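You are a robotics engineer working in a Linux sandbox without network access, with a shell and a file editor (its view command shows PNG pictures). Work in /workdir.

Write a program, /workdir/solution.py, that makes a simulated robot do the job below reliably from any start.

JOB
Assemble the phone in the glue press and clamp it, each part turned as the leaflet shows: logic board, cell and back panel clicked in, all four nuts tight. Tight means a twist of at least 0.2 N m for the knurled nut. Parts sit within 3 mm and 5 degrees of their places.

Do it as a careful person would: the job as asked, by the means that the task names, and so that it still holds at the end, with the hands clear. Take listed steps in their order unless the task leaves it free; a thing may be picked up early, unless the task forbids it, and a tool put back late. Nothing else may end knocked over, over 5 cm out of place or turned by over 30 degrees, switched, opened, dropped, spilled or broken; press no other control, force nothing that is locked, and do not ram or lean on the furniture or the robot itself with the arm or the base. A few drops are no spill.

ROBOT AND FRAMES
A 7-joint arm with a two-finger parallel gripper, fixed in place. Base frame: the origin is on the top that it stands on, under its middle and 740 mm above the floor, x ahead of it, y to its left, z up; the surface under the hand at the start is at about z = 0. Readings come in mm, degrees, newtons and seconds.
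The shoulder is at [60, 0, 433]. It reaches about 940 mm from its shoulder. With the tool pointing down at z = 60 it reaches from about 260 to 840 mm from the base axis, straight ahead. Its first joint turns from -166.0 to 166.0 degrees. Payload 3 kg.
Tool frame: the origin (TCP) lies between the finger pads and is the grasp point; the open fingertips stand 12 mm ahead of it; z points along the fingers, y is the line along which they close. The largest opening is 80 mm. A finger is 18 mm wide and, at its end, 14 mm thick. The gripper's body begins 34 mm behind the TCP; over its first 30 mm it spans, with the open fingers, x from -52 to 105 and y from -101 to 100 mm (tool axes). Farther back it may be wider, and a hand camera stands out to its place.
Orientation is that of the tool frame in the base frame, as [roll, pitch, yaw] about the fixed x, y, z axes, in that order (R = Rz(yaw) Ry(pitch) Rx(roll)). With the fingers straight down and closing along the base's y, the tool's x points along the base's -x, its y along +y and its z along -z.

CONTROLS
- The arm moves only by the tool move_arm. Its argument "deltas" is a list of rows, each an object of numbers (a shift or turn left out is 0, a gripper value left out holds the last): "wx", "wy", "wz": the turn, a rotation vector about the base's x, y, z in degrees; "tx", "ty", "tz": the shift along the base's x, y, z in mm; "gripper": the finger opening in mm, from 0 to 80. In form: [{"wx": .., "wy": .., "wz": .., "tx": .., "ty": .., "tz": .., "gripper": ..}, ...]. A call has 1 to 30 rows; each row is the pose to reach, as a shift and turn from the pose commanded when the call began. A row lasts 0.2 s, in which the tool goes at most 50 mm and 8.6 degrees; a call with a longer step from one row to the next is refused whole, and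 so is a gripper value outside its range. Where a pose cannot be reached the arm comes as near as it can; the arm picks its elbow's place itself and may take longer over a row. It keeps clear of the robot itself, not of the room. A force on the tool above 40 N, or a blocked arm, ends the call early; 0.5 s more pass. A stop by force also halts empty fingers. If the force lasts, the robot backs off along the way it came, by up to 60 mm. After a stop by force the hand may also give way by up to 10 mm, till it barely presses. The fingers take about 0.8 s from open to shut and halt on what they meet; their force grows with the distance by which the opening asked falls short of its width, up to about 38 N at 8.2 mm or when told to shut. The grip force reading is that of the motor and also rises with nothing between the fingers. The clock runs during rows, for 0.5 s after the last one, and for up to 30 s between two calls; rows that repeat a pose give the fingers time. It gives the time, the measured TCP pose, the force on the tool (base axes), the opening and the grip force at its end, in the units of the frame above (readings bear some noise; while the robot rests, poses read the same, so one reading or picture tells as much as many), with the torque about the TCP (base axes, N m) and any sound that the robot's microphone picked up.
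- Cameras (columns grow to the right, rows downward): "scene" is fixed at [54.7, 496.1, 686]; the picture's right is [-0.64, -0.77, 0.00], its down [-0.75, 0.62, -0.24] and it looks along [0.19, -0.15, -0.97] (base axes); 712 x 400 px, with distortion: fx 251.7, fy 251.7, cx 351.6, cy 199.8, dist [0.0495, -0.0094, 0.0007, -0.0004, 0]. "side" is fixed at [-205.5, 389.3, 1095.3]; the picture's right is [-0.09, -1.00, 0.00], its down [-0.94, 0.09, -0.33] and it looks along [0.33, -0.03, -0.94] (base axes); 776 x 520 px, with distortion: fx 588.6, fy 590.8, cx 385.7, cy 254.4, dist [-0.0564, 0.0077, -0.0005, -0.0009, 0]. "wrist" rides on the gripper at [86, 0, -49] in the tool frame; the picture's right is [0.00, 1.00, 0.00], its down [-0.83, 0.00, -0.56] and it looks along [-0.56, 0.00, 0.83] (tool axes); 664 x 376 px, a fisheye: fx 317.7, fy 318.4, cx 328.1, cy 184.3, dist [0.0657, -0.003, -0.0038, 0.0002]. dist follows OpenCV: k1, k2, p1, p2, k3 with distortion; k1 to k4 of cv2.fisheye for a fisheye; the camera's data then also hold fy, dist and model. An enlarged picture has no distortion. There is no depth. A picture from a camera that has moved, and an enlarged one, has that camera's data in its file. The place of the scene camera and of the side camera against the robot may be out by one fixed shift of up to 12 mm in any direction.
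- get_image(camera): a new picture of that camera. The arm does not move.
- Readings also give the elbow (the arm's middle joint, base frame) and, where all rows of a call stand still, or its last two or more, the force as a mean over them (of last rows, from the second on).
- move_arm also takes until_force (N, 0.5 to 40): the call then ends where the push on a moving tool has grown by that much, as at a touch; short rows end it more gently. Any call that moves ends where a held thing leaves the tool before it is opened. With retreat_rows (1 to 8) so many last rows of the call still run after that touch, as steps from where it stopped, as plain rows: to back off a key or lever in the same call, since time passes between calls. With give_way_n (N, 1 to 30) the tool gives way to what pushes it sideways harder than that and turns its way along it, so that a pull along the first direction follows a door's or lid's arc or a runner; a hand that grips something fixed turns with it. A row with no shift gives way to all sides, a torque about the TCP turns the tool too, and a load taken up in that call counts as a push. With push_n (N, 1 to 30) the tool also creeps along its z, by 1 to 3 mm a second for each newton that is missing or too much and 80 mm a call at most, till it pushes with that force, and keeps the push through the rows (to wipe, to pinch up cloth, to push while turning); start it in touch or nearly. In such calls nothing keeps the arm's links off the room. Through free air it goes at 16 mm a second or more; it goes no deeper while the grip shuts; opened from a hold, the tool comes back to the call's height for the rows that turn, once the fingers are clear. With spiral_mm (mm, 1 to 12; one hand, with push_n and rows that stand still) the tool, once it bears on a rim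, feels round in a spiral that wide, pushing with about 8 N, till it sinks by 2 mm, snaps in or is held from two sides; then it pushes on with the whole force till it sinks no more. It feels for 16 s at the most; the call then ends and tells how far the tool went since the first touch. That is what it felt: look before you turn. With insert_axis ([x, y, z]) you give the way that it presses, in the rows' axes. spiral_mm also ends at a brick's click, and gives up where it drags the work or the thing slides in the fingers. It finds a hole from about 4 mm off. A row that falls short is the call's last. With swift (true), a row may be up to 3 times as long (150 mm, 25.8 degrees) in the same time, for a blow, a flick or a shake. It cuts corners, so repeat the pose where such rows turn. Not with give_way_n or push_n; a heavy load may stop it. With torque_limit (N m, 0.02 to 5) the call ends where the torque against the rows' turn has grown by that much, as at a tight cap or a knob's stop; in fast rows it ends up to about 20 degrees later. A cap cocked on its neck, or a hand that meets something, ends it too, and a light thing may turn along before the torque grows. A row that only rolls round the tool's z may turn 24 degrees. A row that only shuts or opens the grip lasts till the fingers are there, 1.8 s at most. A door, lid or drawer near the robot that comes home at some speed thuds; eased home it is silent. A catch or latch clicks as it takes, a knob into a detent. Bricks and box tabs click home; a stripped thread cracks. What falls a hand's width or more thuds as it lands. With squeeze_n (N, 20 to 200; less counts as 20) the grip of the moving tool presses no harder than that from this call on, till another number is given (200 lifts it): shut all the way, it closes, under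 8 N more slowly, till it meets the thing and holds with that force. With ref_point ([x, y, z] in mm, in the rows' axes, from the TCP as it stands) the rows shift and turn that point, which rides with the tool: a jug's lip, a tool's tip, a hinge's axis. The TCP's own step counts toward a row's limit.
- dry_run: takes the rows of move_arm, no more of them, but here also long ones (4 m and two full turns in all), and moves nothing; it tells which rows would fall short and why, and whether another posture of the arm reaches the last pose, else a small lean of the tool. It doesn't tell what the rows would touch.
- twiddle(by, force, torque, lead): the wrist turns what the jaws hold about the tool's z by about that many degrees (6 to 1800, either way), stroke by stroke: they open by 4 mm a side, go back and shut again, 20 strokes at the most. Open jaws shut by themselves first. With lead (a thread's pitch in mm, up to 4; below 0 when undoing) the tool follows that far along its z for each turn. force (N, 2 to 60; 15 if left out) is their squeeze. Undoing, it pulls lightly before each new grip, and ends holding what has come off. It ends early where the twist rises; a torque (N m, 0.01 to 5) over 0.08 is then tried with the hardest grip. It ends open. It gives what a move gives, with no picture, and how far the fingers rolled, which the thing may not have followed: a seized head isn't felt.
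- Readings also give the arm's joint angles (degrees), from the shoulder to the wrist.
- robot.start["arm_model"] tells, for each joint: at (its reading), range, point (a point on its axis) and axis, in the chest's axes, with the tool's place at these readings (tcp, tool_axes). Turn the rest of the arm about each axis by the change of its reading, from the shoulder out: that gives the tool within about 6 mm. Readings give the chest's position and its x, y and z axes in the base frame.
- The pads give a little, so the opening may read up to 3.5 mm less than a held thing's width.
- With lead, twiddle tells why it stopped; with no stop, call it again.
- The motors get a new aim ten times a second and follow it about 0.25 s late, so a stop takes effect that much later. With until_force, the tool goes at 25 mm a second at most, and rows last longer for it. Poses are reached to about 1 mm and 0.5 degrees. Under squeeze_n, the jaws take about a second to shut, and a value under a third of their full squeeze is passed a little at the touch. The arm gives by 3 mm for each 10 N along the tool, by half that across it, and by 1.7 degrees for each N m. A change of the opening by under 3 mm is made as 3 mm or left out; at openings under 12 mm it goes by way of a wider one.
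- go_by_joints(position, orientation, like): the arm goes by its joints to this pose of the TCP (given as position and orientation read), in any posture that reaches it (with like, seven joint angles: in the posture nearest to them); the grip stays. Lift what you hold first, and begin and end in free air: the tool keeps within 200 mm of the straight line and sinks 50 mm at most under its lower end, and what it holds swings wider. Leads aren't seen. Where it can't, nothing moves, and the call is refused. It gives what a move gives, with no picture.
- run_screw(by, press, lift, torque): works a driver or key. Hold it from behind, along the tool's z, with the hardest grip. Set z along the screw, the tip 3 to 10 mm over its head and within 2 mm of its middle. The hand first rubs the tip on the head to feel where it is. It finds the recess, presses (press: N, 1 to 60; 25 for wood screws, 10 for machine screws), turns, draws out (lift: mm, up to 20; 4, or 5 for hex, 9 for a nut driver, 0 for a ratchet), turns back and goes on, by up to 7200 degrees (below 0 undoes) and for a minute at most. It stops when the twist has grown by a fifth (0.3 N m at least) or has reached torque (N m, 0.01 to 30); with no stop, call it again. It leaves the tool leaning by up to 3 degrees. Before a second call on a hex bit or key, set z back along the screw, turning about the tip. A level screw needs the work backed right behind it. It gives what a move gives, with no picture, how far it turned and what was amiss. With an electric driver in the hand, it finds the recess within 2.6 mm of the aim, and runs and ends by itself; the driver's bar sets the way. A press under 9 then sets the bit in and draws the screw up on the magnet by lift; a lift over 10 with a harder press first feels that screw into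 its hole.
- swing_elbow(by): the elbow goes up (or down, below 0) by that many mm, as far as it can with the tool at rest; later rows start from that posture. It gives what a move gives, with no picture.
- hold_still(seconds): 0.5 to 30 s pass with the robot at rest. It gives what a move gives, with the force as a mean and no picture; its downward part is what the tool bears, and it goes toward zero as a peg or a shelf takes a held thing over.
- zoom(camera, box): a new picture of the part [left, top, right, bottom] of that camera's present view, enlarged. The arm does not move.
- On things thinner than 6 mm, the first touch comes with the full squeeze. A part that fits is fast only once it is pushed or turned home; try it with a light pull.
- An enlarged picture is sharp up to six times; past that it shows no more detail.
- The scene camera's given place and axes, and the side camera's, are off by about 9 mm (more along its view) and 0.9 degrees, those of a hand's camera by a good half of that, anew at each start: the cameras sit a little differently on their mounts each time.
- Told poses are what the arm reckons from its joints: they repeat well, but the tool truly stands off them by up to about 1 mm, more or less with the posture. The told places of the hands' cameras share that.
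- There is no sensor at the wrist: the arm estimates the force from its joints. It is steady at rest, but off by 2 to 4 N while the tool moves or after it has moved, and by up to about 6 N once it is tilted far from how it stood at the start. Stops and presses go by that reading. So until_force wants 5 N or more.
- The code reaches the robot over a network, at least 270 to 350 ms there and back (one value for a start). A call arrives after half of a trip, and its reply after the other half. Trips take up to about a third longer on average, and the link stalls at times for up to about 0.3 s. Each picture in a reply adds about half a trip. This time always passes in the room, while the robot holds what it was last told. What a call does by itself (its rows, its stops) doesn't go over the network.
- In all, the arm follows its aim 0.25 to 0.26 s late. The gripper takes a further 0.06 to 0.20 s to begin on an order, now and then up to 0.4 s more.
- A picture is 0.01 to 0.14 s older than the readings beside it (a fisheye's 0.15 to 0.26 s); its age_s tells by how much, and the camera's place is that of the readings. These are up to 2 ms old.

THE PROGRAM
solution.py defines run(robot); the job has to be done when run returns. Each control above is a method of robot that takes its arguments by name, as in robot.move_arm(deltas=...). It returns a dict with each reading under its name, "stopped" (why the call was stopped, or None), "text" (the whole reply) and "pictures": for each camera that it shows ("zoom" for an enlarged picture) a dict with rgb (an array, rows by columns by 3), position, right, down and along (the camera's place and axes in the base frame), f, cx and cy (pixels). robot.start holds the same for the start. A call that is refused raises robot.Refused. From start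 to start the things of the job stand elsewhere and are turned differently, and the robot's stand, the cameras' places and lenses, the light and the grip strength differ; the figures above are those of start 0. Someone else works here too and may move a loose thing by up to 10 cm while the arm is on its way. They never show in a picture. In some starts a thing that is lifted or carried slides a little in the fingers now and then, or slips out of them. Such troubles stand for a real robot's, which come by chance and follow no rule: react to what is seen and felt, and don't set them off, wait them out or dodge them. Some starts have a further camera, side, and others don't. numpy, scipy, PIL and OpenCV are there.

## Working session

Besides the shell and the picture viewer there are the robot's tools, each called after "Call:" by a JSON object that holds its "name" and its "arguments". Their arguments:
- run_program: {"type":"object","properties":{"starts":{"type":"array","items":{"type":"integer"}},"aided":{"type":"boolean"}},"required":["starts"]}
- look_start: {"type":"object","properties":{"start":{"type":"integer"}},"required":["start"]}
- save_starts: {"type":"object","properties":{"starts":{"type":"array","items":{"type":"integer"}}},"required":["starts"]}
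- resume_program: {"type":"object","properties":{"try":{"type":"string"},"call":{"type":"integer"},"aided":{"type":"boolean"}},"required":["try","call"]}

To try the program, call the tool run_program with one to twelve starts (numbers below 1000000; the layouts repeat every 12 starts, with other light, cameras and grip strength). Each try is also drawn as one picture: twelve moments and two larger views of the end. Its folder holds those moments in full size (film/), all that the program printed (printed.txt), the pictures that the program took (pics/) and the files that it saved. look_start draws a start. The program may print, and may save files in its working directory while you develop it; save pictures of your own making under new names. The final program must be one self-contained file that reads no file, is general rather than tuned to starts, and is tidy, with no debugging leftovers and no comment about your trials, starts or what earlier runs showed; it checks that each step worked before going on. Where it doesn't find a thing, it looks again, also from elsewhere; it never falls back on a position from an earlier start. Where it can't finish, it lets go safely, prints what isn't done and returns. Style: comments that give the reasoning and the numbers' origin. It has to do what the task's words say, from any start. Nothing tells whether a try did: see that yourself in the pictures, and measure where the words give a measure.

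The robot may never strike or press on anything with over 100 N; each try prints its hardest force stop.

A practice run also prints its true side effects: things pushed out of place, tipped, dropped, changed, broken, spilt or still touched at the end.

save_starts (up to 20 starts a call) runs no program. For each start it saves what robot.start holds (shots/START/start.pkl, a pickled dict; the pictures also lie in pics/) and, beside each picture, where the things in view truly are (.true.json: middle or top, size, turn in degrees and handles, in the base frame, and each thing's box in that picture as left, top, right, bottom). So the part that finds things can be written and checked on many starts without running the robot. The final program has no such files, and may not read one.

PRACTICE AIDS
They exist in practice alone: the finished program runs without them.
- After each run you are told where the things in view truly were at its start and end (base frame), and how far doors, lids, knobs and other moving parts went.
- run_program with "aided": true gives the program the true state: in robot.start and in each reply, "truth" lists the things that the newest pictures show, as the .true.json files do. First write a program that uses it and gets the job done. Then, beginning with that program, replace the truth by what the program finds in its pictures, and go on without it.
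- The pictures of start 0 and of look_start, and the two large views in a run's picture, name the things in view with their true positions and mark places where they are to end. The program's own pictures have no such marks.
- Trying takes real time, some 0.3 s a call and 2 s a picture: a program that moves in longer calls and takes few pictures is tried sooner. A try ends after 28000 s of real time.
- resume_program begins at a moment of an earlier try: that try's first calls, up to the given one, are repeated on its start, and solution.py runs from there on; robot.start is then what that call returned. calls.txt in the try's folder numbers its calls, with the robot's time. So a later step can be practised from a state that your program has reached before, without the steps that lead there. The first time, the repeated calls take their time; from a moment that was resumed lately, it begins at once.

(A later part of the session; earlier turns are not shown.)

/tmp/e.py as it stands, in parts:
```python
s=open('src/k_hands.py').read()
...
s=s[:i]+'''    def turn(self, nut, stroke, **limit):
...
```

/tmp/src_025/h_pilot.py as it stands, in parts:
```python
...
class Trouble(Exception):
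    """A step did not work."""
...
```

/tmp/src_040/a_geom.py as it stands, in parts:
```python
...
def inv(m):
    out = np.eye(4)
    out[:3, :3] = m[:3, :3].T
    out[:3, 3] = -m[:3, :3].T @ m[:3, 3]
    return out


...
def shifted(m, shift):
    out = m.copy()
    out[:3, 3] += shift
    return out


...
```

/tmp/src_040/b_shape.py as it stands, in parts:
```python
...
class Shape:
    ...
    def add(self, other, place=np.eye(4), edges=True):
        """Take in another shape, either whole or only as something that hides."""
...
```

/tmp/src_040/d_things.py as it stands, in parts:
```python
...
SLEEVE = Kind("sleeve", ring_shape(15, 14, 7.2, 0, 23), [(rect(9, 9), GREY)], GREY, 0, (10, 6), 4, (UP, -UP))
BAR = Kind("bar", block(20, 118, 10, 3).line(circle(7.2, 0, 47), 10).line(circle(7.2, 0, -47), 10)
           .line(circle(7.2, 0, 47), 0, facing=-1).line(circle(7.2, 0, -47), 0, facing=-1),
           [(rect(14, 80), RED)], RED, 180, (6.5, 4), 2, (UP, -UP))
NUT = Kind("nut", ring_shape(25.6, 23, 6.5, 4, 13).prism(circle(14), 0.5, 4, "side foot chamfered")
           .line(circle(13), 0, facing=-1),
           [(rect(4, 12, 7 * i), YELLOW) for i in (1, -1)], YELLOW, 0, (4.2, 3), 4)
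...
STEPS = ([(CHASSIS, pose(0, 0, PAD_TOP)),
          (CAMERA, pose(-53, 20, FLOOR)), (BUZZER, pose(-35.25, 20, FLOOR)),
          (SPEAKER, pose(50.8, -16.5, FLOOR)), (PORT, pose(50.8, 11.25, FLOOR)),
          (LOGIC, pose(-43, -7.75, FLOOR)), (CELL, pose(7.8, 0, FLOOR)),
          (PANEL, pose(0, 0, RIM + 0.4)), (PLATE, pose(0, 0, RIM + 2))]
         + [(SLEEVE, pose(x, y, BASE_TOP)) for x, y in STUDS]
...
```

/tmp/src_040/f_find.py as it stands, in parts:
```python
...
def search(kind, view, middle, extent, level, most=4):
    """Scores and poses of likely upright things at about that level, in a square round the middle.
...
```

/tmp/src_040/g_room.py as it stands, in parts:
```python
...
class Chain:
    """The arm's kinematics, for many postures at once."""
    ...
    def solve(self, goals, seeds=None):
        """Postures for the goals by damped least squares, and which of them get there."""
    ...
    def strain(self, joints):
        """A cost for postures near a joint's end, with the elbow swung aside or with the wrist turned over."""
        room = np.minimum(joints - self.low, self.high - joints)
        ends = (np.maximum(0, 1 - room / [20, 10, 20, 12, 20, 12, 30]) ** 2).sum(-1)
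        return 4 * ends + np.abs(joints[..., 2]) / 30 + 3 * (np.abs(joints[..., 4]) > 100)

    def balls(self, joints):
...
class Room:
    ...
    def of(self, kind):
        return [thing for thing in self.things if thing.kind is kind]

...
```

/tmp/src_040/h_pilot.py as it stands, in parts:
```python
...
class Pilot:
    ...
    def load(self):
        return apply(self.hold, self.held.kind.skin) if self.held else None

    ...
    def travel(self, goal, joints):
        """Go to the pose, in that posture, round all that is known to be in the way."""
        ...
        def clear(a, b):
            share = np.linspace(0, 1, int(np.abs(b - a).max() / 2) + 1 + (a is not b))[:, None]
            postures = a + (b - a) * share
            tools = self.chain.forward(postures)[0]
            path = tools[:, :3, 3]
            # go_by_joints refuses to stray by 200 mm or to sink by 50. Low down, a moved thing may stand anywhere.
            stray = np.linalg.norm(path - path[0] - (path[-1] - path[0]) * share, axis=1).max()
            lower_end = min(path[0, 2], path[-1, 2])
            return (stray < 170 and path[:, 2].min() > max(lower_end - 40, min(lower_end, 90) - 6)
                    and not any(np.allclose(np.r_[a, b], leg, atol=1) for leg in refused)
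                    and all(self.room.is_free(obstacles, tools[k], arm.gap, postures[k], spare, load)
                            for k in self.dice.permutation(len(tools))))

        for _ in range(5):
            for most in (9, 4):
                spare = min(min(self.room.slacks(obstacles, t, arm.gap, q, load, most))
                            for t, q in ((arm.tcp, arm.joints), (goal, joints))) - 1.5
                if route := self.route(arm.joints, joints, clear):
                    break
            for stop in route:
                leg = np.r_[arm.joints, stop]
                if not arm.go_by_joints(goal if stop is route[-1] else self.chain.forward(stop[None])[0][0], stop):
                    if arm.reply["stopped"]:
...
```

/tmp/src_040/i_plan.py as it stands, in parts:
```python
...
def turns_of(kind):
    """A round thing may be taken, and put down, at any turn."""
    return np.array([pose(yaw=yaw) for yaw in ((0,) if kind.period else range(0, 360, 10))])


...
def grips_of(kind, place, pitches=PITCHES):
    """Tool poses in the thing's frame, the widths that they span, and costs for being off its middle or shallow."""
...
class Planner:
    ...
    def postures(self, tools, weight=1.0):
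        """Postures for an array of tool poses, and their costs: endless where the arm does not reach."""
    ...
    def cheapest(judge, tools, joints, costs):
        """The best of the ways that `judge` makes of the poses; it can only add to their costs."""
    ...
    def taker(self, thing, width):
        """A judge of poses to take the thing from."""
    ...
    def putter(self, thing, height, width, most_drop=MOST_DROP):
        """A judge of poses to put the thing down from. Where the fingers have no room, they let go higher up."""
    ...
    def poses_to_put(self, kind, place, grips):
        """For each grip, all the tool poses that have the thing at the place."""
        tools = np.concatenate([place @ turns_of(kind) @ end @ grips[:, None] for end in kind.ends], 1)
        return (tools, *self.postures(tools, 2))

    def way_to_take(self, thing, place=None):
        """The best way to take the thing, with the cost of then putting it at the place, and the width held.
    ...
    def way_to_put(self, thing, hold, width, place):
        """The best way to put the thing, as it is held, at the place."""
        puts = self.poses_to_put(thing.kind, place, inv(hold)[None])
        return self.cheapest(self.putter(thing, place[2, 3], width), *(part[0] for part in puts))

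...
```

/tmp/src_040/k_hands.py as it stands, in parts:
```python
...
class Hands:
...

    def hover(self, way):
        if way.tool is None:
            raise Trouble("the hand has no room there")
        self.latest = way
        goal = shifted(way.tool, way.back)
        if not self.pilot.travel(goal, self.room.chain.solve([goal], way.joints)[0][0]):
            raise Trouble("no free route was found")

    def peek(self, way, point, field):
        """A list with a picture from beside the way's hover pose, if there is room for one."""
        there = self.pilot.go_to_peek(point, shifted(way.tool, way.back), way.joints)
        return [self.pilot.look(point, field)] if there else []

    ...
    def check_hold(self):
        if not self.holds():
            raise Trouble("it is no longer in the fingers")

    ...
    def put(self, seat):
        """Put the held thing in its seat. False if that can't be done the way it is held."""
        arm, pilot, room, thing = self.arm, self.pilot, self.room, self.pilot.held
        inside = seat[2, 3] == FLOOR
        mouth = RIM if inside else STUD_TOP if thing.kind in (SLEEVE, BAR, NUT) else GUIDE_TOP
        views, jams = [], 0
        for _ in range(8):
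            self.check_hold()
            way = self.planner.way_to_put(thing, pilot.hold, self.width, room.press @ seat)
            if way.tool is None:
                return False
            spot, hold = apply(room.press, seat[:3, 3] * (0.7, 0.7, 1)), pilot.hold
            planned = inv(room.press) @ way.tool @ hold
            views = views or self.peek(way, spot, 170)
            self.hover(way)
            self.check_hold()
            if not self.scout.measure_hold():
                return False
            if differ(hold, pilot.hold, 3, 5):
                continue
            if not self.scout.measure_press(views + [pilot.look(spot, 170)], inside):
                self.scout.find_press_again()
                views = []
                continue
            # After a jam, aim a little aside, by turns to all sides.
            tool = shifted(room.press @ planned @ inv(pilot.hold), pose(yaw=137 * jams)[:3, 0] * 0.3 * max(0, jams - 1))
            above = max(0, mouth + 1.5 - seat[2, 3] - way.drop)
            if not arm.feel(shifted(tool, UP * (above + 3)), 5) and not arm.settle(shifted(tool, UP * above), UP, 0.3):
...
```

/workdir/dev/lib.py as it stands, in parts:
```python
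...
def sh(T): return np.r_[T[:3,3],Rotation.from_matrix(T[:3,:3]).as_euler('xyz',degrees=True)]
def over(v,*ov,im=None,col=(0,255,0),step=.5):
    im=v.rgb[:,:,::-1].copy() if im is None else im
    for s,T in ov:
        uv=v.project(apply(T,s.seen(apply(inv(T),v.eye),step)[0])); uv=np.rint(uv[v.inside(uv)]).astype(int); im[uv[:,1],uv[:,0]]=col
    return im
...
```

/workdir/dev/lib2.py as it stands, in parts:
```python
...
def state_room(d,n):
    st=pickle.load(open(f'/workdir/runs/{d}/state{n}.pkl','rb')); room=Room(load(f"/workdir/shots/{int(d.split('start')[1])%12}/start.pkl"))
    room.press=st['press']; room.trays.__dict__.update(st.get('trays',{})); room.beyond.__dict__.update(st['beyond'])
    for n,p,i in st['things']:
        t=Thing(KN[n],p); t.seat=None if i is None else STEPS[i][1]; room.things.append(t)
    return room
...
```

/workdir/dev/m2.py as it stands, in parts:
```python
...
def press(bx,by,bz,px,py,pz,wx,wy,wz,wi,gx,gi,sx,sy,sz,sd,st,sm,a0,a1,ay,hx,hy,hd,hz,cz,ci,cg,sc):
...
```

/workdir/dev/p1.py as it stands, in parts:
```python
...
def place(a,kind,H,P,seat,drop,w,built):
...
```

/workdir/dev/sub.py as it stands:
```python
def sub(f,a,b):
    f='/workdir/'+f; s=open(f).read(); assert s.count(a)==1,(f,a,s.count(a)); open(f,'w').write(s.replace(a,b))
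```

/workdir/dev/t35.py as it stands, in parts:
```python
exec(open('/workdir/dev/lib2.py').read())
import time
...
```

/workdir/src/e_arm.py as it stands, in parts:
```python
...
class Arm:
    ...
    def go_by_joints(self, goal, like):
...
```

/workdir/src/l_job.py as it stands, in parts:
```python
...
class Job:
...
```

```bash
cd /workdir && python3 - <<'E'
import json,glob,numpy as np
for f in sorted(glob.glob('runs/040_start102/pics/*.json')):
    n=int(f.split('/')[-1].split('_')[0])
    if 640<=n<=715:
        j=json.load(open(f))
        p=np.array(j['position']); R=np.array([j['right'],j['down'],j['along']])
        d=np.array([(332-j['cx'])/j['f'],(332-j['cy'])/j['f'],1])@R
        print(n,p.round(),(p+d*(10-p[2])/d[2]).round(), round(j['f']))
E
tail -1 runs/040_start102/calls.txt; for r in runs/033_start66 runs/039_start90; do n=$(grep -n "== done bar" $r/log.txt | tail -1 | cut -d: -f1); tail -n +$n $r/log.txt | grep "way_to_put\|way_to_take\|take nut\|measure ->\|raised\|route" | cut -c1-170 | head -40; done
```

```text
648 [457.  77. 146.] [345. 156.  10.] 1232
652 [ 327. -272.  197.] [ 347. -202.   10.] 1614
654 [ 328. -181.  172.] [ 347. -208.   10.] 1442
661 [498. 173. 195.] [429. 169.  10.] 496
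663 [523. 217. 136.] [308. 122.  10.] 1341
664 [523. 217. 136.] [396. 120.  10.] 457
671 [522. 218. 135.] [383. 155.  10.] 1202
674 [ 164. -299.  199.] [ 192. -229.   10.] 1771
677 [ 209. -220.  174.] [ 190. -234.   10.] 1421
686 [502.  30. 198.] [394.  33.  10.] 1397
688 [472. 101. 198.] [399.  21.  10.] 1217
690 [532.  31. 235.] [404.  33.  10.] 659
692 [494. 122. 234.] [409.  10.  10.] 564
694 [493.  31. 348.] [409.  33.  10.] 622
696 [526. 154. 313.] [413.   3.  10.] 557
698 [521.  31. 454.] [411.  34.  10.] 612
700 [564. 193. 408.] [416.  -5.  10.] 551
703 [864. 266. 341.] [868. 270.  10.] 467
705 [672. 457. 340.] [675. 462.  10.] 467
707 [532. 317. 340.] [539. 324.  10.] 446
709 [722. 126. 340.] [733. 129.  10.] 446
711 [580. -14. 340.] [584. -13.  10.] 467
713 [390. 175. 340.] [395. 173.  10.] 467
715 [249.  33. 340.] [245.  30.  10.] 468
804 1664.8 s move_arm
 497    946 way_to_take -> cost 5.4 lean 37 drop 0.0 q [-36  43   0 128   3  46   5] w 25.75 [  -0.    0.   22. -180.    8.  -90.] 
 497    946 way_to_take -> cost 0.8 lean 0 drop 0.0 q [ 52  41   0 159   0 -20 -23] w 25.75 [  0.  -0.  21. 180.   0.  30.] 
 497    946 way_to_take -> cost 5.8 lean 41 drop 0.0 q [-77  40   3 146  64  36  -6] w 25.75 [  0.   0.  22. 180.   8. 180.] 
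 497    946 way_to_take -> cost 0.2 lean 2 drop 0.0 q [ -48   39    3  160   -1  -19 -100] w 25.75 [  0.  -0.  21. 180.   0.  10.] 
 497    946 take nut
 497    946  way_to_take -> cost 0.2 lean 2 drop 0.0 q [ -48   39    3  160   -1  -19 -100] w 25.75 [  0.  -0.  21. 180.   0.  10.] 
 500    954  measure -> True [500] [ 282.28 -206.03    9.43    2.92    5.72 -134.76] sup[0.77, 0.72, 0.77]/21 sure 0.77  
 502    958  measure -> True [500, 502] [ 282.32 -206.09    9.81    2.73    5.5  -134.77] sup[0.81, 0.17, 0.82]/22 sure 0.80  
 507    969  way_to_put -> cost 0.0 lean 0 drop 0.0 q [ 14  34   0 140   0   7 -11] 
 520    987 way_to_take -> cost 5.4 lean 37 drop 0.0 q [-36  43   0 128   3  46   5] w 25.75 [  -0.    0.   22. -180.    8.  -90.] 
 520    987 way_to_take -> cost 0.8 lean 0 drop 0.0 q [ 52  41   0 159   0 -20 -23] w 25.75 [  0.  -0.  21. 180.   0.  30.] 
 520    987 way_to_take -> cost 5.8 lean 41 drop 0.0 q [-77  40   3 146  64  36  -6] w 25.75 [  0.   0.  22. 180.   8. 180.] 
 520    987 take nut
 520    987  way_to_take -> cost 0.8 lean 0 drop 0.0 q [ 52  41   0 159   0 -20 -23] w 25.75 [  0.  -0.  21. 180.   0.  30.] 
 523    994  measure -> True [523] [ 246.76  239.87    0.21   -0.1    -0.12 -134.86] sup[0.69, 0.71, 0.71]/22 sure 0.72  
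 525    997  measure -> True [523, 525] [ 247.04  239.84    0.65    0.05   -0.07 -134.86] sup[0.16, 0.78, 0.83]/23 sure 0.80  
 530   1010  way_to_put -> cost 0.0 lean 0 drop 0.0 q [ 21  29   0 158   0  -7 -44] 
 542   1025 way_to_take -> cost 5.4 lean 37 drop 0.0 q [-36  43   0 128   3  46   5] w 25.75 [  -0.    0.   22. -180.    8.  -90.] 
 542   1025 way_to_take -> cost 5.8 lean 41 drop 0.0 q [-77  40   3 146  64  36  -6] w 25.75 [  0.   0.  22. 180.   8. 180.] 
 542   1025 take nut
 542   1025  way_to_take -> cost 5.4 lean 37 drop 0.0 q [-36  43   0 128   3  46   5] w 25.75 [  -0.    0.   22. -180.    8.  -90.] 
 546   1034  measure -> True [546] [ 343.37 -199.42    6.42  -42.97   -2.44 -133.87] sup[0.29, 0.16, 0.77]/22 sure 0.75  
 548   1038  measure -> True [546, 548] [ 343.48 -199.71    6.86  -42.5    -2.35 -133.95] sup[0.81, 0.32, 0.89]/21 sure 0.81  
 553   1049  way_to_put -> cost 0.8 lean 8 drop 0.0 q [  25   31    0  142    0   15 -180] 
 573   1079 take nut
 573   1079  way_to_take -> cost 5.8 lean 41 drop 0.0 q [-77  40   3 146  64  36  -6] w 25.75 [  0.   0.  22. 180.   8. 180.] 
 576   1087  measure -> True [576] [ 196.16 -228.29    6.94   -2.55   49.54 -135.36] sup[0.78, 0.31, 0.8]/21 sure 0.80  
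 578   1090  measure -> True [576, 578] [ 195.9  -228.36    7.72   -2.31   49.87 -135.38] sup[0.34, 0.83, 0.89]/20 sure 0.82  
 583   1102  way_to_put -> cost 0.7 lean 8 drop 0.0 q [   9   29    0  146    2   12 -178] 
 532   1066 way_to_take -> cost 5.2 lean 36 drop 0.0 q [-37  43   0 129   6  44   2] w 25.75 [  -0.    0.   22. -180.    8.  -90.] 
 532   1066 way_to_take -> cost 1.0 lean 0 drop 0.0 q [ 53  41   0 159   0 -20 -23] w 25.75 [  0.  -0.  21. 180.   0.  30.] 
 532   1066 way_to_take -> cost 5.9 lean 42 drop 0.0 q [-77  40   2 145  60  38  -2] w 25.75 [  0.   0.  22. 180.   8. 180.] 
 532   1066 way_to_take -> cost 0.0 lean 1 drop 0.0 q [-44  39   0 160   0 -20 -48] w 25.75 [ -0.  -0.  21. 180.   0. -40.] 
 532   1066 take nut
 532   1066  way_to_take -> cost 0.0 lean 1 drop 0.0 q [-44  39   0 160   0 -20 -48] w 25.75 [ -0.  -0.  21. 180.   0. -40.] 
 535   1073  measure -> True [535] [ 281.57 -206.79    9.02   -0.03    0.08 -134.82] sup[0.82, 0.76, 0.77]/22 sure 0.81  
 537   1076  measure -> True [535, 537] [ 282.49 -206.27    9.88    1.7     4.88 -134.75] sup[0.8, 0.2, 0.83]/22 sure 0.81  
 542   1087  way_to_put -> cost 0.0 lean 0 drop 0.0 q [ 14  34   0 139   0   7  19] 
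 556   1105 way_to_take -> cost 5.3 lean 36 drop 0.0 q [-37  43   0 129   6  44   2] w 25.75 [  -0.    0.   22. -180.    8.  -90.] 
 556   1105 way_to_take -> cost 1.0 lean 0 drop 0.0 q [ 53  41   0 159   0 -20 -23] w 25.75 [  0.  -0.  21. 180.   0.  30.] 
 556   1105 way_to_take -> cost 5.9 lean 42 drop 0.0 q [-77  40   2 145  60  38  -2] w 25.75 [  0.   0.  22. 180.   8. 180.] 
 556   1105 take nut
 556   1105  way_to_take -> cost 1.0 lean 0 drop 0.0 q [ 53  41   0 159   0 -20 -23] w 25.75 [  0.  -0.  21. 180.   0.  30.] 
 559   1112  measure -> True [559] [ 248.17  239.41    0.71    0.19    0.05 -134.82] sup[0.8, 0.77, 0.77]/22 sure 0.80  
 561   1115  measure -> True [559, 561] [ 247.88  239.43    0.75    0.21    0.02 -134.82] sup[0.17, 0.8, 0.85]/23 sure 0.81  
 566   1126  way_to_put -> cost 0.0 lean 0 drop 0.0 q [  21   29    0  158    0   -7 -134] 
 584   1151 way_to_take -> cost 5.2 lean 36 drop 0.0 q [-37  43   0 129   6  44   2] w 25.75 [  -0.    0.   22. -180.    8.  -90.] 
 584   1151 way_to_take -> cost 5.9 lean 42 drop 0.0 q [-77  40   2 145  60  38  -2] w 25.75 [  0.   0.  22. 180.   8. 180.] 
 584   1151 take nut
 584   1151  way_to_take -> cost 5.2 lean 36 drop 0.0 q [-37  43   0 129   6  44   2] w 25.75 [  -0.    0.   22. -180.    8.  -90.] 
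 588   1160  measure -> True [588] [ 343.29 -199.84    6.74  -43.28   -1.72 -133.39] sup[0.28, 0.19, 0.78]/22 sure 0.76  
 590   1163  measure -> True [588, 590] [ 343.68 -199.69    6.36  -42.65   -1.69 -133.42] sup[0.8, 0.28, 0.85]/21 sure 0.80  
 595   1174  way_to_put -> cost 0.7 lean 8 drop 0.0 q [ 25  33   0 150   0 -11   0] 
 615   1200 take nut
 615   1200  way_to_take -> cost 5.9 lean 42 drop 0.0 q [-77  40   2 145  60  38  -2] w 25.75 [  0.   0.  22. 180.   8. 180.] 
 619   1209  measure -> True [619] [ 196.37 -228.2     7.17   -3.36   50.03 -136.79] sup[0.77, 0.33, 0.78]/21 sure 0.79  
 621   1212  measure -> True [619, 621] [ 196.31 -228.61    7.82   -2.91   49.81 -136.77] sup[0.81, 0.29, 0.87]/21 sure 0.81  
 630   1228  way_to_put -> cost 0.7 lean 8 drop 0.0 q [   8   29    0  146    2   12 -179] 
```

```bash
cd /workdir && grep -B8 -A8 "no free route" runs/039_start87/log.txt | cut -c1-200 | head -40; python3 - <<'E'
import re,glob,collections
for f in sorted(glob.glob('runs/03[39]*/log.txt')):
    for l in open(f):
        m=re.search(r'(way_to_\w+) -> cost (\S+) lean (\d+).* q \[(.*?)\]',l)
        if m:
            q=list(map(int,m[4].split()))
            if abs(q[4])>100 or abs(q[2])>14: print(f[5:16],int(f.split('start')[1].split('/')[0])%12,l[:5],m[1],m[2],m[3],q)
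print()
seen=set()
for f in sorted(glob.glob('runs/0[23]*/log.txt')):
    if f<'runs/025': continue
    for l in open(f):
        m=re.search(r'REFUSED go_by_joints.*?\[(.*?)\] \[(.*?)\] \[(.*?)\]',l)
        if m and (f,m[2]) not in seen and int(f.split('start')[1].split('/')[0])%12!=8:
            seen.add((f,m[2])); print(f[5:16],l[:5],[round(float(x)) for x in m[1].split(',')],m[2].replace('.','').split(),m[3].replace('.','').split())
E
```

```text
 370    752 way_to_take -> cost 0.0 lean 0 drop 0.0 q [ -45   44    0  128   -1    7 -118] w 15.09 [  0.  -0.  25. 180.   0.  30.] 
 370    752 way_to_take -> cost 0.0 lean 0 drop 0.0 q [ 35  39   1 153   0 -12 -70] w 15.09 [  0.  -0.  25. 180.   0.  60.] 
 370    752 way_to_take -> cost 4.6 lean 25 drop 0.0 q [-22  35  -5 160 -85  16  35] w 15.09 [  0.  -0.  28. 180. -24. -20.] 
 370    752 take sleeve
 370    752  way_to_take -> cost 0.0 lean 0 drop 0.0 q [ -45   44    0  128   -1    7 -118] w 15.09 [  0.  -0.  25. 180.   0.  30.] 
 373    761  measure -> True [373] [ 415.27 -350.73   -0.45   -0.1     0.06 -134.87] sup[0.94, 0.94, 0.94]/3 sure 0.93  
 373    761  route -> 0 [ -36.   11.    0.  149.   -0.   21. -111.] [ -45.   33.   -0.  134.   -1.   13. -119.] 
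 373    761  route -> 0 [ -36.   11.    0.  149.   -0.   21. -111.] [ -45.   33.   -0.  134.   -1.   13. -119.] 
 373    761 ! take raised Trouble('no free route was found')
 375    770 way_to_take -> cost 0.0 lean 0 drop 0.0 q [-45  44   0 128   0   8 -60] w 15.09 [ -0.  -0.  25. 180.   0. -30.] 
 375    770 way_to_take -> cost 0.0 lean 0 drop 0.0 q [ 35  39   1 153   0 -12 -70] w 15.09 [  0.  -0.  25. 180.   0.  60.] 
 375    770 way_to_take -> cost 4.6 lean 25 drop 0.0 q [-22  35  -5 160 -85  16  35] w 15.09 [  0.  -0.  28. 180. -24. -20.] 
 375    770 take sleeve
 375    770  way_to_take -> cost 0.0 lean 0 drop 0.0 q [-45  44   0 128   0   8 -60] w 15.09 [ -0.  -0.  25. 180.   0. -30.] 
 379    778  measure -> True [379] [ 414.81 -350.44    0.15   -0.19    0.04 -134.87] sup[0.9, 0.9, 0.9]/3 sure 0.90  
 382    782  measure -> True [379, 382] [ 414.75 -350.61    0.08   -0.07   -0.03 -134.87] sup[0.91, 0.91, 0.92]/3 sure 0.91  
 389    794  settle -> False [0.39 0.26 0.32] [ 0.19 -0.12  0.17] 
033_start60 0  304  way_to_put 2.6 16 [46, 45, 16, 147, 6, -25, -39]
033_start65 5  307  way_to_put 4.6 16 [-7, 45, 17, 152, 3, -28, -44]
033_start66 6  449  way_to_take 2.3 9 [-29, 43, 28, 164, 30, -21, 7]
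033_start66 6  449  way_to_take 2.3 9 [-29, 43, 28, 164, 30, -21, 7]
033_start67 7  165  way_to_put 6.1 8 [-38, 38, -19, 159, -25, -12, -30]
033_start67 7  191  way_to_put 6.7 8 [-37, 38, -18, 156, -32, -9, -20]
033_start68 8  336  way_to_take 13.3 16 [25, 41, 14, 135, 118, 5, -2]
033_start68 8  431  way_to_take 9.4 30 [-35, 40, 17, 140, 142, 22, -16]
033_start68 8  464  way_to_take 13.7 35 [-24, 37, 6, 144, 124, 32, -184]
033_start68 8  512  way_to_take 13.7 35 [-24, 37, 6, 144, 124, 32, -184]
033_start68 8  760  way_to_put 6.9 16 [-24, 32, -18, 162, -119, -5, -83]
033_start69 9  287  way_to_put 12.8 34 [-57, 39, 15, 138, 143, 24, -190]
033_start69 9  292  way_to_put 11.2 34 [-59, 39, 16, 139, 143, 24, -191]
039_start84 0  263  way_to_put 2.4 16 [47, 45, 16, 146, 7, -24, -39]
039_start89 5  314  way_to_put 3.7 16 [-7, 45, 17, 152, 3, -28, -44]
039_start90 6  473  way_to_take 2.2 9 [-27, 42, 25, 164, 24, -21, 12]
039_start90 6  473  way_to_take 2.2 9 [-27, 42, 25, 164, 24, -21, 12]
039_start91 7  158  way_to_put 5.9 8 [-40, 38, -15, 160, -15, -12, -38]
039_start91 7  188  way_to_put 6.6 8 [-38, 38, -17, 156, -27, -8, -25]
039_start91 7  435  way_to_put 2.5 16 [-45, 36, -15, 156, -97, 3, 50]
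039_start92 8  305  way_to_take 13.3 16 [27, 40, 13, 136, 113, 7, 4]
039_start92 8  322  way_to_take 13.2 16 [11, 38, 11, 141, 130, 9, -12]
039_start92 8  448  way_to_take 13.0 36 [-25, 37, 6, 144, 124, 33, -185]
039_start92 8  565  way_to_take 13.0 36 [-25, 37, 6, 144, 124, 33, -185]
039_start92 8  772  way_to_put 6.8 16 [-25, 32, -18, 162, -119, -4, -83]
039_start92 8  785  way_to_put 10.8 16 [-25, 32, -18, 162, -119, -4, -83]
039_start93 9  374  way_to_put 13.6 37 [-58, 39, 14, 139, 141, 29, -188]

026_start13 1335  [28, 47, 4, 110, 40, 65, 29] ['3', '25', '2', '133', '35', '56', '-160'] ['460', '102', '144']
026_start22  739  [6, -7, -1, 164, -8, 9, -168] ['4', '54', '0', '97', '3', '97', '2'] ['461', '40', '97']
026_start22  899  [-13, -6, 2, 156, 28, 54, 28] ['-85', '26', '4', '149', '95', '33', '-173'] ['164', '-336', '85']
026_start22 1082  [3, 36, 1, 126, 4, 48, -180] ['9', '34', '-3', '136', '-68', '62', '-11'] ['445', '-96', '106']
026_start22 1359  [5, -7, 0, 164, -7, 9, -169] ['4', '49', '0', '103', '3', '80', '2'] ['496', '39', '81']
028_start47  541  [-88, 18, -10, 170, -91, -3, -87] ['-75', '19', '-31', '169', '-107', '-10', '-78'] ['84', '-170', '123']
030_start48  273  [103, 31, -15, 146, -135, 32, 3] ['93', '49', '0', '98', '2', '77', '-178'] ['24', '490', '91']
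030_start49 1000  [-4, 43, 0, 114, 5, 69, 14] ['0', '30', '2', '126', '34', '63', '-160'] ['485', '96', '146']
030_start51 1331  [-64, 32, 2, 144, 91, 48, 7] ['3', '23', '1', '136', '14', '60', '-172'] ['413', '56', '145']
030_start58  871  [-76, 36, 0, 135, 2, 60, 5] ['-52', '24', '1', '127', '19', '67', '-164'] ['363', '-288', '184']
030_start58  871  [-76, 36, 0, 135, 2, 60, 5] ['-52', '22', '1', '127', '19', '68', '-164'] ['363', '-288', '194']
030_start59 1303  [-48, 3, -2, 155, -34, 52, -22] ['3', '34', '1', '121', '23', '77', '-168'] ['438', '99', '145']
033_start65  556  [55, 20, -37, 168, -109, -11, -87] ['-11', '14', '27', '172', '-65', '9', '-134'] ['239', '135', '123']
033_start69  288  [-49, 27, 12, 152, 35, 1, -74] ['-55', '31', '16', '142', '139', '22', '-182'] ['386', '-229', '79']
039_start93  375  [-50, 26, 10, 152, 29, 3, -70] ['-56', '30', '14', '144', '138', '27', '-181'] ['385', '-231', '79']
```

```bash
cd /workdir && cat > /tmp/t40.py <<'E'
exec(open('/workdir/dev/lib2.py').read())
room=state_room('033_start68',748); P=Planner(room)
seat=[s for k,s in STEPS if k is NUT][2]; place=room.press@seat; print(place[:3,3])
for thing in [t for t in room.of(NUT) if t.seat is None]:
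    print('nut',thing.middle)
    grips,widths,costs=grips_of(NUT,thing.place)
    takes=thing.place@turns_of(NUT)@grips[:,None]; takes=(takes,*P.postures(takes))
    puts=P.poses_to_put(NUT,place,grips)
    for k in range(len(grips)):
        a=P.cheapest(P.taker(thing,widths[k]),*(p[k] for p in takes))
        b=P.cheapest(P.putter(thing,place[2,3],widths[k]),*(p[k] for p in puts))
        if np.isfinite(b.cost): print(k,sh(grips[k]).round(),'c',round(costs[k],1),'take',round(a.cost,1),None if a.tool is None else a.joints.round(),'put',round(b.cost,1),'drop',round(b.drop,1),b.joints.round())
E
time python3 /tmp/t40.py; grep -n "NUT\b" src/d_things.py
```

```text
[184.11 -61.87  52.54]
nut [ 319.76 -543.05    5.97]
8 [ -0.  -0.  23. 180.  16.   0.] c 0.0 take 2.9 [ -65.   57.    0.   93.    2.   46. -176.] put 6.7 drop 0.0 [ -24.   32.  -19.  162. -118.   -5.  -84.]
20 [  1.  -0.  24. 180.  35.   0.] c 0.0 take 4.4 [ -65.   70.    0.   67.    2.   79. -176.] put 6.9 drop 0.0 [ -26.   24.   -1.  171.  -11.   21. -176.]
21 [  1.  -0.  25. 180.  35.   0.] c 1.6 take 4.4 [ -65.   70.    0.   67.    2.   79. -176.] put 7.0 drop 0.0 [ -26.   24.   -1.  171.  -11.   21. -176.]
22 [ -2.  -0.  24. 180. -41.   0.] c 0.0 take 5.0 [-65.  77.   0.  53.   3.  91.   4.] put 9.9 drop 0.0 [-14.  26.  -2. 167. -46.  31.  13.]
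23 [ -2.  -0.  25. 180. -41.   0.] c 1.6 take 3.6 [-75.  56.   3.  98.  59.  46.  36.] put 10.0 drop 0.0 [-14.  26.  -2. 167. -46.  31.  13.]
24 [ -2.  -0.  24. 180. -46.   0.] c 0.0 take 5.6 [-68.  86.   0.  37.   8. 102.  11.] put 7.2 drop 0.0 [-28.  27.   0. 163.   3.  35.  -1.]
25 [ -2.  -0.  25. 180. -46.   0.] c 1.6 take 4.2 [-77.  58.   3.  96.  61.  51.  34.] put 7.2 drop 0.0 [-28.  27.   0. 163.   3.  36.  -1.]
26 [ -3.  -0.  23. 180. -50.   0.] c 0.0 take 6.1 [-72.  83.   1.  45.  20.  98.  22.] put 8.1 drop 0.0 [-24.  29.  -0. 160.  -5.  40.   1.]
27 [ -3.  -0.  25. 180. -50.   0.] c 1.6 take 4.6 [-78.  59.   3.  95.  63.  55.  32.] put 8.1 drop 0.0 [-24.  29.  -0. 161.  -5.  41.   1.]
28 [ -3.  -0.  23. 180. -54.   0.] c 0.0 take 6.6 [-75.  83.   1.  47.  27.  97.  27.] put 9.3 drop 0.0 [-33.  31.   0. 158.   9.  45.  -1.]
29 [ -3.  -0.  24. 180. -54.   0.] c 1.6 take 6.6 [-75.  82.   1.  48.  27.  97.  27.] put 9.2 drop 0.2 [-19.  31.  -0. 158. -10.  45.   2.]
30 [ -4.  -0.  23. 180. -57.   0.] c 0.0 take 7.2 [-79.  69.   2.  77.  47.  76.  32.] put 10.2 drop 0.7 [-33.  33.   0. 156.   8.  49.  -1.]
31 [ -4.  -0.  24. 180. -57.   0.] c 1.6 take 7.0 [-76.  89.   1.  36.  28. 104.  29.] put 9.9 drop 0.0 [-33.  33.   0. 156.   8.  49.  -1.]
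nut [ 472.74 -452.44    6.24]
8 [ -0.  -0.  23. 180.  16.   0.] c 0.0 take 2.8 [ -48.   58.    0.   90.    2.   48. -179.] put 6.7 drop 0.0 [ -24.   32.  -19.  162. -118.   -5.  -84.]
20 [  1.  -0.  24. 180.  35.   0.] c 0.0 take 4.4 [ -48.   72.    0.   62.    2.   81. -179.] put 6.9 drop 0.0 [ -26.   24.   -1.  171.  -11.   21. -176.]
21 [  1.  -0.  25. 180.  35.   0.] c 1.6 take 4.4 [ -48.   72.    0.   62.    2.   81. -179.] put 7.0 drop 0.0 [ -26.   24.   -1.  171.  -11.   21. -176.]
22 [ -2.  -0.  24. 180. -41.   0.] c 0.0 take 4.2 [-58.  57.   3.  98.  65.  44.  37.] put 9.9 drop 0.0 [-14.  26.  -2. 167. -46.  31.  13.]
23 [ -2.  -0.  25. 180. -41.   0.] c 1.6 take 3.6 [-44.  78.  -0.  51.  -9.  91. -12.] put 10.0 drop 0.0 [-14.  26.  -2. 167. -46.  31.  13.]
24 [ -2.  -0.  24. 180. -46.   0.] c 0.0 take 4.7 [-60.  58.   3.  97.  68.  49.  34.] put 7.2 drop 0.0 [-28.  27.   0. 163.   3.  35.  -1.]
25 [ -2.  -0.  25. 180. -46.   0.] c 1.6 take 4.1 [-60.  58.   3.  97.  68.  49.  34.] put 7.2 drop 0.0 [-28.  27.   0. 163.   3.  36.  -1.]
26 [ -3.  -0.  23. 180. -50.   0.] c 0.0 take 5.2 [-61.  59.   3.  96.  69.  53.  32.] put 8.1 drop 0.0 [-24.  29.  -0. 160.  -5.  40.   1.]
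27 [ -3.  -0.  25. 180. -50.   0.] c 1.6 take 4.6 [-61.  59.   3.  96.  69.  53.  32.] put 8.1 drop 0.0 [-24.  29.  -0. 161.  -5.  41.   1.]
28 [ -3.  -0.  23. 180. -54.   0.] c 0.0 take 6.7 [-59.  82.   1.  50.  31.  94.  30.] put 9.3 drop 0.0 [-33.  31.   0. 158.   9.  45.  -1.]
29 [ -3.  -0.  24. 180. -54.   0.] c 1.6 take 6.7 [-59.  81.   1.  50.  31.  94.  30.] put 9.2 drop 0.2 [-19.  31.  -0. 158. -10.  45.   2.]
30 [ -4.  -0.  23. 180. -57.   0.] c 0.0 take 7.8 [-60.  87.   2.  41.  33. 100.  31.] put 10.2 drop 0.7 [-33.  33.   0. 156.   8.  49.  -1.]
31 [ -4.  -0.  24. 180. -57.   0.] c 1.6 take 7.2 [-60.  87.   2.  41.  33. 100.  31.] put 9.9 drop 0.0 [-33.  33.   0. 156.   8.  49.  -1.]
152:NUT = Kind("nut", ring_shape(25.6, 23, 6.5, 4, 13).prism(circle(14), 0.5, 4, "side foot chamfered")
156:KINDS = [PANEL, CHASSIS, PLATE, CELL, BAR, LOGIC, PORT, SPEAKER, CAMERA, NUT, SLEEVE, BUZZER]
186:         + [(NUT, pose(x, y, STUD_TOP - 6.9)) for x, y in STUDS])
real	0m10.881s
user	0m10.835s
sys	0m0.084s
```

```bash
cd /workdir && python3 - <<'E'
exec(open('dev/sub.py').read())
sub('src/g_room.py','''        """A cost for postures near a joint's end, with the elbow swung aside or with the wrist turned over."""
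''','''        """A cost for postures near a joint's end, with the elbow swung aside or with the wrist turned over.

        If the hand is then also folded in toward the forearm, go_by_joints seldom finds a way there.
        """
''')
sub('src/g_room.py','''        return 4 * ends + np.abs(joints[..., 2]) / 30 + 3 * (np.abs(joints[..., 4]) > 100)
''','''        turned_over, folded = np.abs(joints[..., 4]) > 100, joints[..., 5] < 0
        return 4 * ends + np.abs(joints[..., 2]) / 30 + turned_over * (3 + 6 * folded)
''')
sub('src/h_pilot.py','''np.allclose(np.r_[a, b], leg, atol=1)''','''np.allclose(np.r_[a, b], leg, atol=12)''')
sub('src/h_pilot.py','''        for _ in range(5):
            for most in (9, 4):''','''        for _ in range(3):      # after a refusal, by a leg that differs clearly from it
            for most in (9, 4):''')
sub('src/k_hands.py','''    def hover(self, way):
        if way.tool is None:
            raise Trouble("the hand has no room there")
        self.latest = way
        goal = shifted(way.tool, way.back)
        if not self.pilot.travel(goal, self.room.chain.solve([goal], way.joints)[0][0]):
            raise Trouble("no free route was found")
''','''    def approach(self, way):
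        """Travel to the pose from which the hand goes straight in. False if no route leads there."""
        self.latest = way
        goal = shifted(way.tool, way.back)
        return self.pilot.travel(goal, self.room.chain.solve([goal], way.joints)[0][0])

    def hover(self, way):
        if way.tool is None:
            raise Trouble("the hand has no room there")
        if not self.approach(way):
            raise Trouble("no free route was found")
''')
sub('src/k_hands.py','''        views, jams = [], 0
        for _ in range(8):
            self.check_hold()
            way = self.planner.way_to_put(thing, pilot.hold, self.width, room.press @ seat)
            if way.tool is None:
                return False
''','''        views, jams, dead_ends = [], 0, 0
        for _ in range(8):
            self.check_hold()
            way = self.planner.way_to_put(thing, pilot.hold, self.width, room.press @ seat)
            if way.tool is None or dead_ends == 2:
                return False
''')
sub('src/k_hands.py','''            views = views or self.peek(way, spot, 170)
            self.hover(way)
            self.check_hold()
''','''            views = views or self.peek(way, spot, 170)
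            if not self.approach(way):
                self.planner.failed.append(way.tool)
                dead_ends += 1
                continue
            self.check_hold()
''')
open('dev/short.py','w').write('''
_S=int(os.getcwd().split('start')[1])
_ji=Job.__init__
def ji(j,r):
    _ji(j,r); j.to_do=[s for s in j.to_do if s[1].__name__=='build_in' and s[2] in (SLEEVE,BAR,NUT)]
Job.__init__=ji
if _S>40:
    def old(self,joints):
        room = np.minimum(joints - self.low, self.high - joints)
        ends = (np.maximum(0, 1 - room / [20, 10, 20, 12, 20, 12, 30]) ** 2).sum(-1)
        return 4 * ends + np.abs(joints[..., 2]) / 30 + 3 * (np.abs(joints[..., 4]) > 100)
    Chain.strain=old
''')
E
python3 dev/build.py && python3 dev/names.py | grep -v odd; sed -i 's/for k in range(len(grips)):/for k in (8,20,24):/' /tmp/t40.py; cat >> /tmp/t40.py <<'E'
    w=P.way_to_take(thing,place); print('BEST',w[0].cost,sh(inv(thing.place)@w[0].tool).round())
E
python3 /tmp/t40.py; cat dev/build.py; python3 dev/build.py dev/hook.py dev/short.py
```

```text
undefined set()
unused []
long [] 2445
[184.11 -61.87  52.54]
nut [ 319.76 -543.05    5.97]
8 [ -0.  -0.  23. 180.  16.   0.] c 0.0 take 2.9 [ -65.   57.    0.   93.    2.   46. -176.] put 12.7 drop 0.0 [ -24.   32.  -19.  162. -118.   -5.  -84.]
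20 [  1.  -0.  24. 180.  35.   0.] c 0.0 take 4.4 [ -65.   70.    0.   67.    2.   79. -176.] put 6.9 drop 0.0 [ -26.   24.   -1.  171.  -11.   21. -176.]
24 [ -2.  -0.  24. 180. -46.   0.] c 0.0 take 5.6 [-68.  86.   0.  37.   8. 102.  11.] put 7.2 drop 0.0 [-28.  27.   0. 163.   3.  35.  -1.]
BEST 11.30028057592262 [  1.  -0.  24. 180.  35.  20.]
nut [ 472.74 -452.44    6.24]
8 [ -0.  -0.  23. 180.  16.   0.] c 0.0 take 2.8 [ -48.   58.    0.   90.    2.   48. -179.] put 12.7 drop 0.0 [ -24.   32.  -19.  162. -118.   -5.  -84.]
20 [  1.  -0.  24. 180.  35.   0.] c 0.0 take 4.4 [ -48.   72.    0.   62.    2.   81. -179.] put 6.9 drop 0.0 [ -26.   24.   -1.  171.  -11.   21. -176.]
24 [ -2.  -0.  24. 180. -46.   0.] c 0.0 take 4.7 [-60.  58.   3.  97.  68.  49.  34.] put 7.2 drop 0.0 [-28.  27.   0. 163.   3.  35.  -1.]
BEST 11.285761985525676 [  1.   0.  24. 180.  35.  40.]
import glob,sys
src=[open(f).read().rstrip('\n') for f in sorted(glob.glob('/workdir/src/*.py'))]
txt=src[0]
for s in src[1:]: txt+='\n\n\n'+s.lstrip('\n')
for f in sys.argv[1:]: txt+='\n\n\n'+open(f).read()
open('/workdir/solution.py','w').write(txt.rstrip('\n')+'\n')
compile(txt,'s','exec')
```

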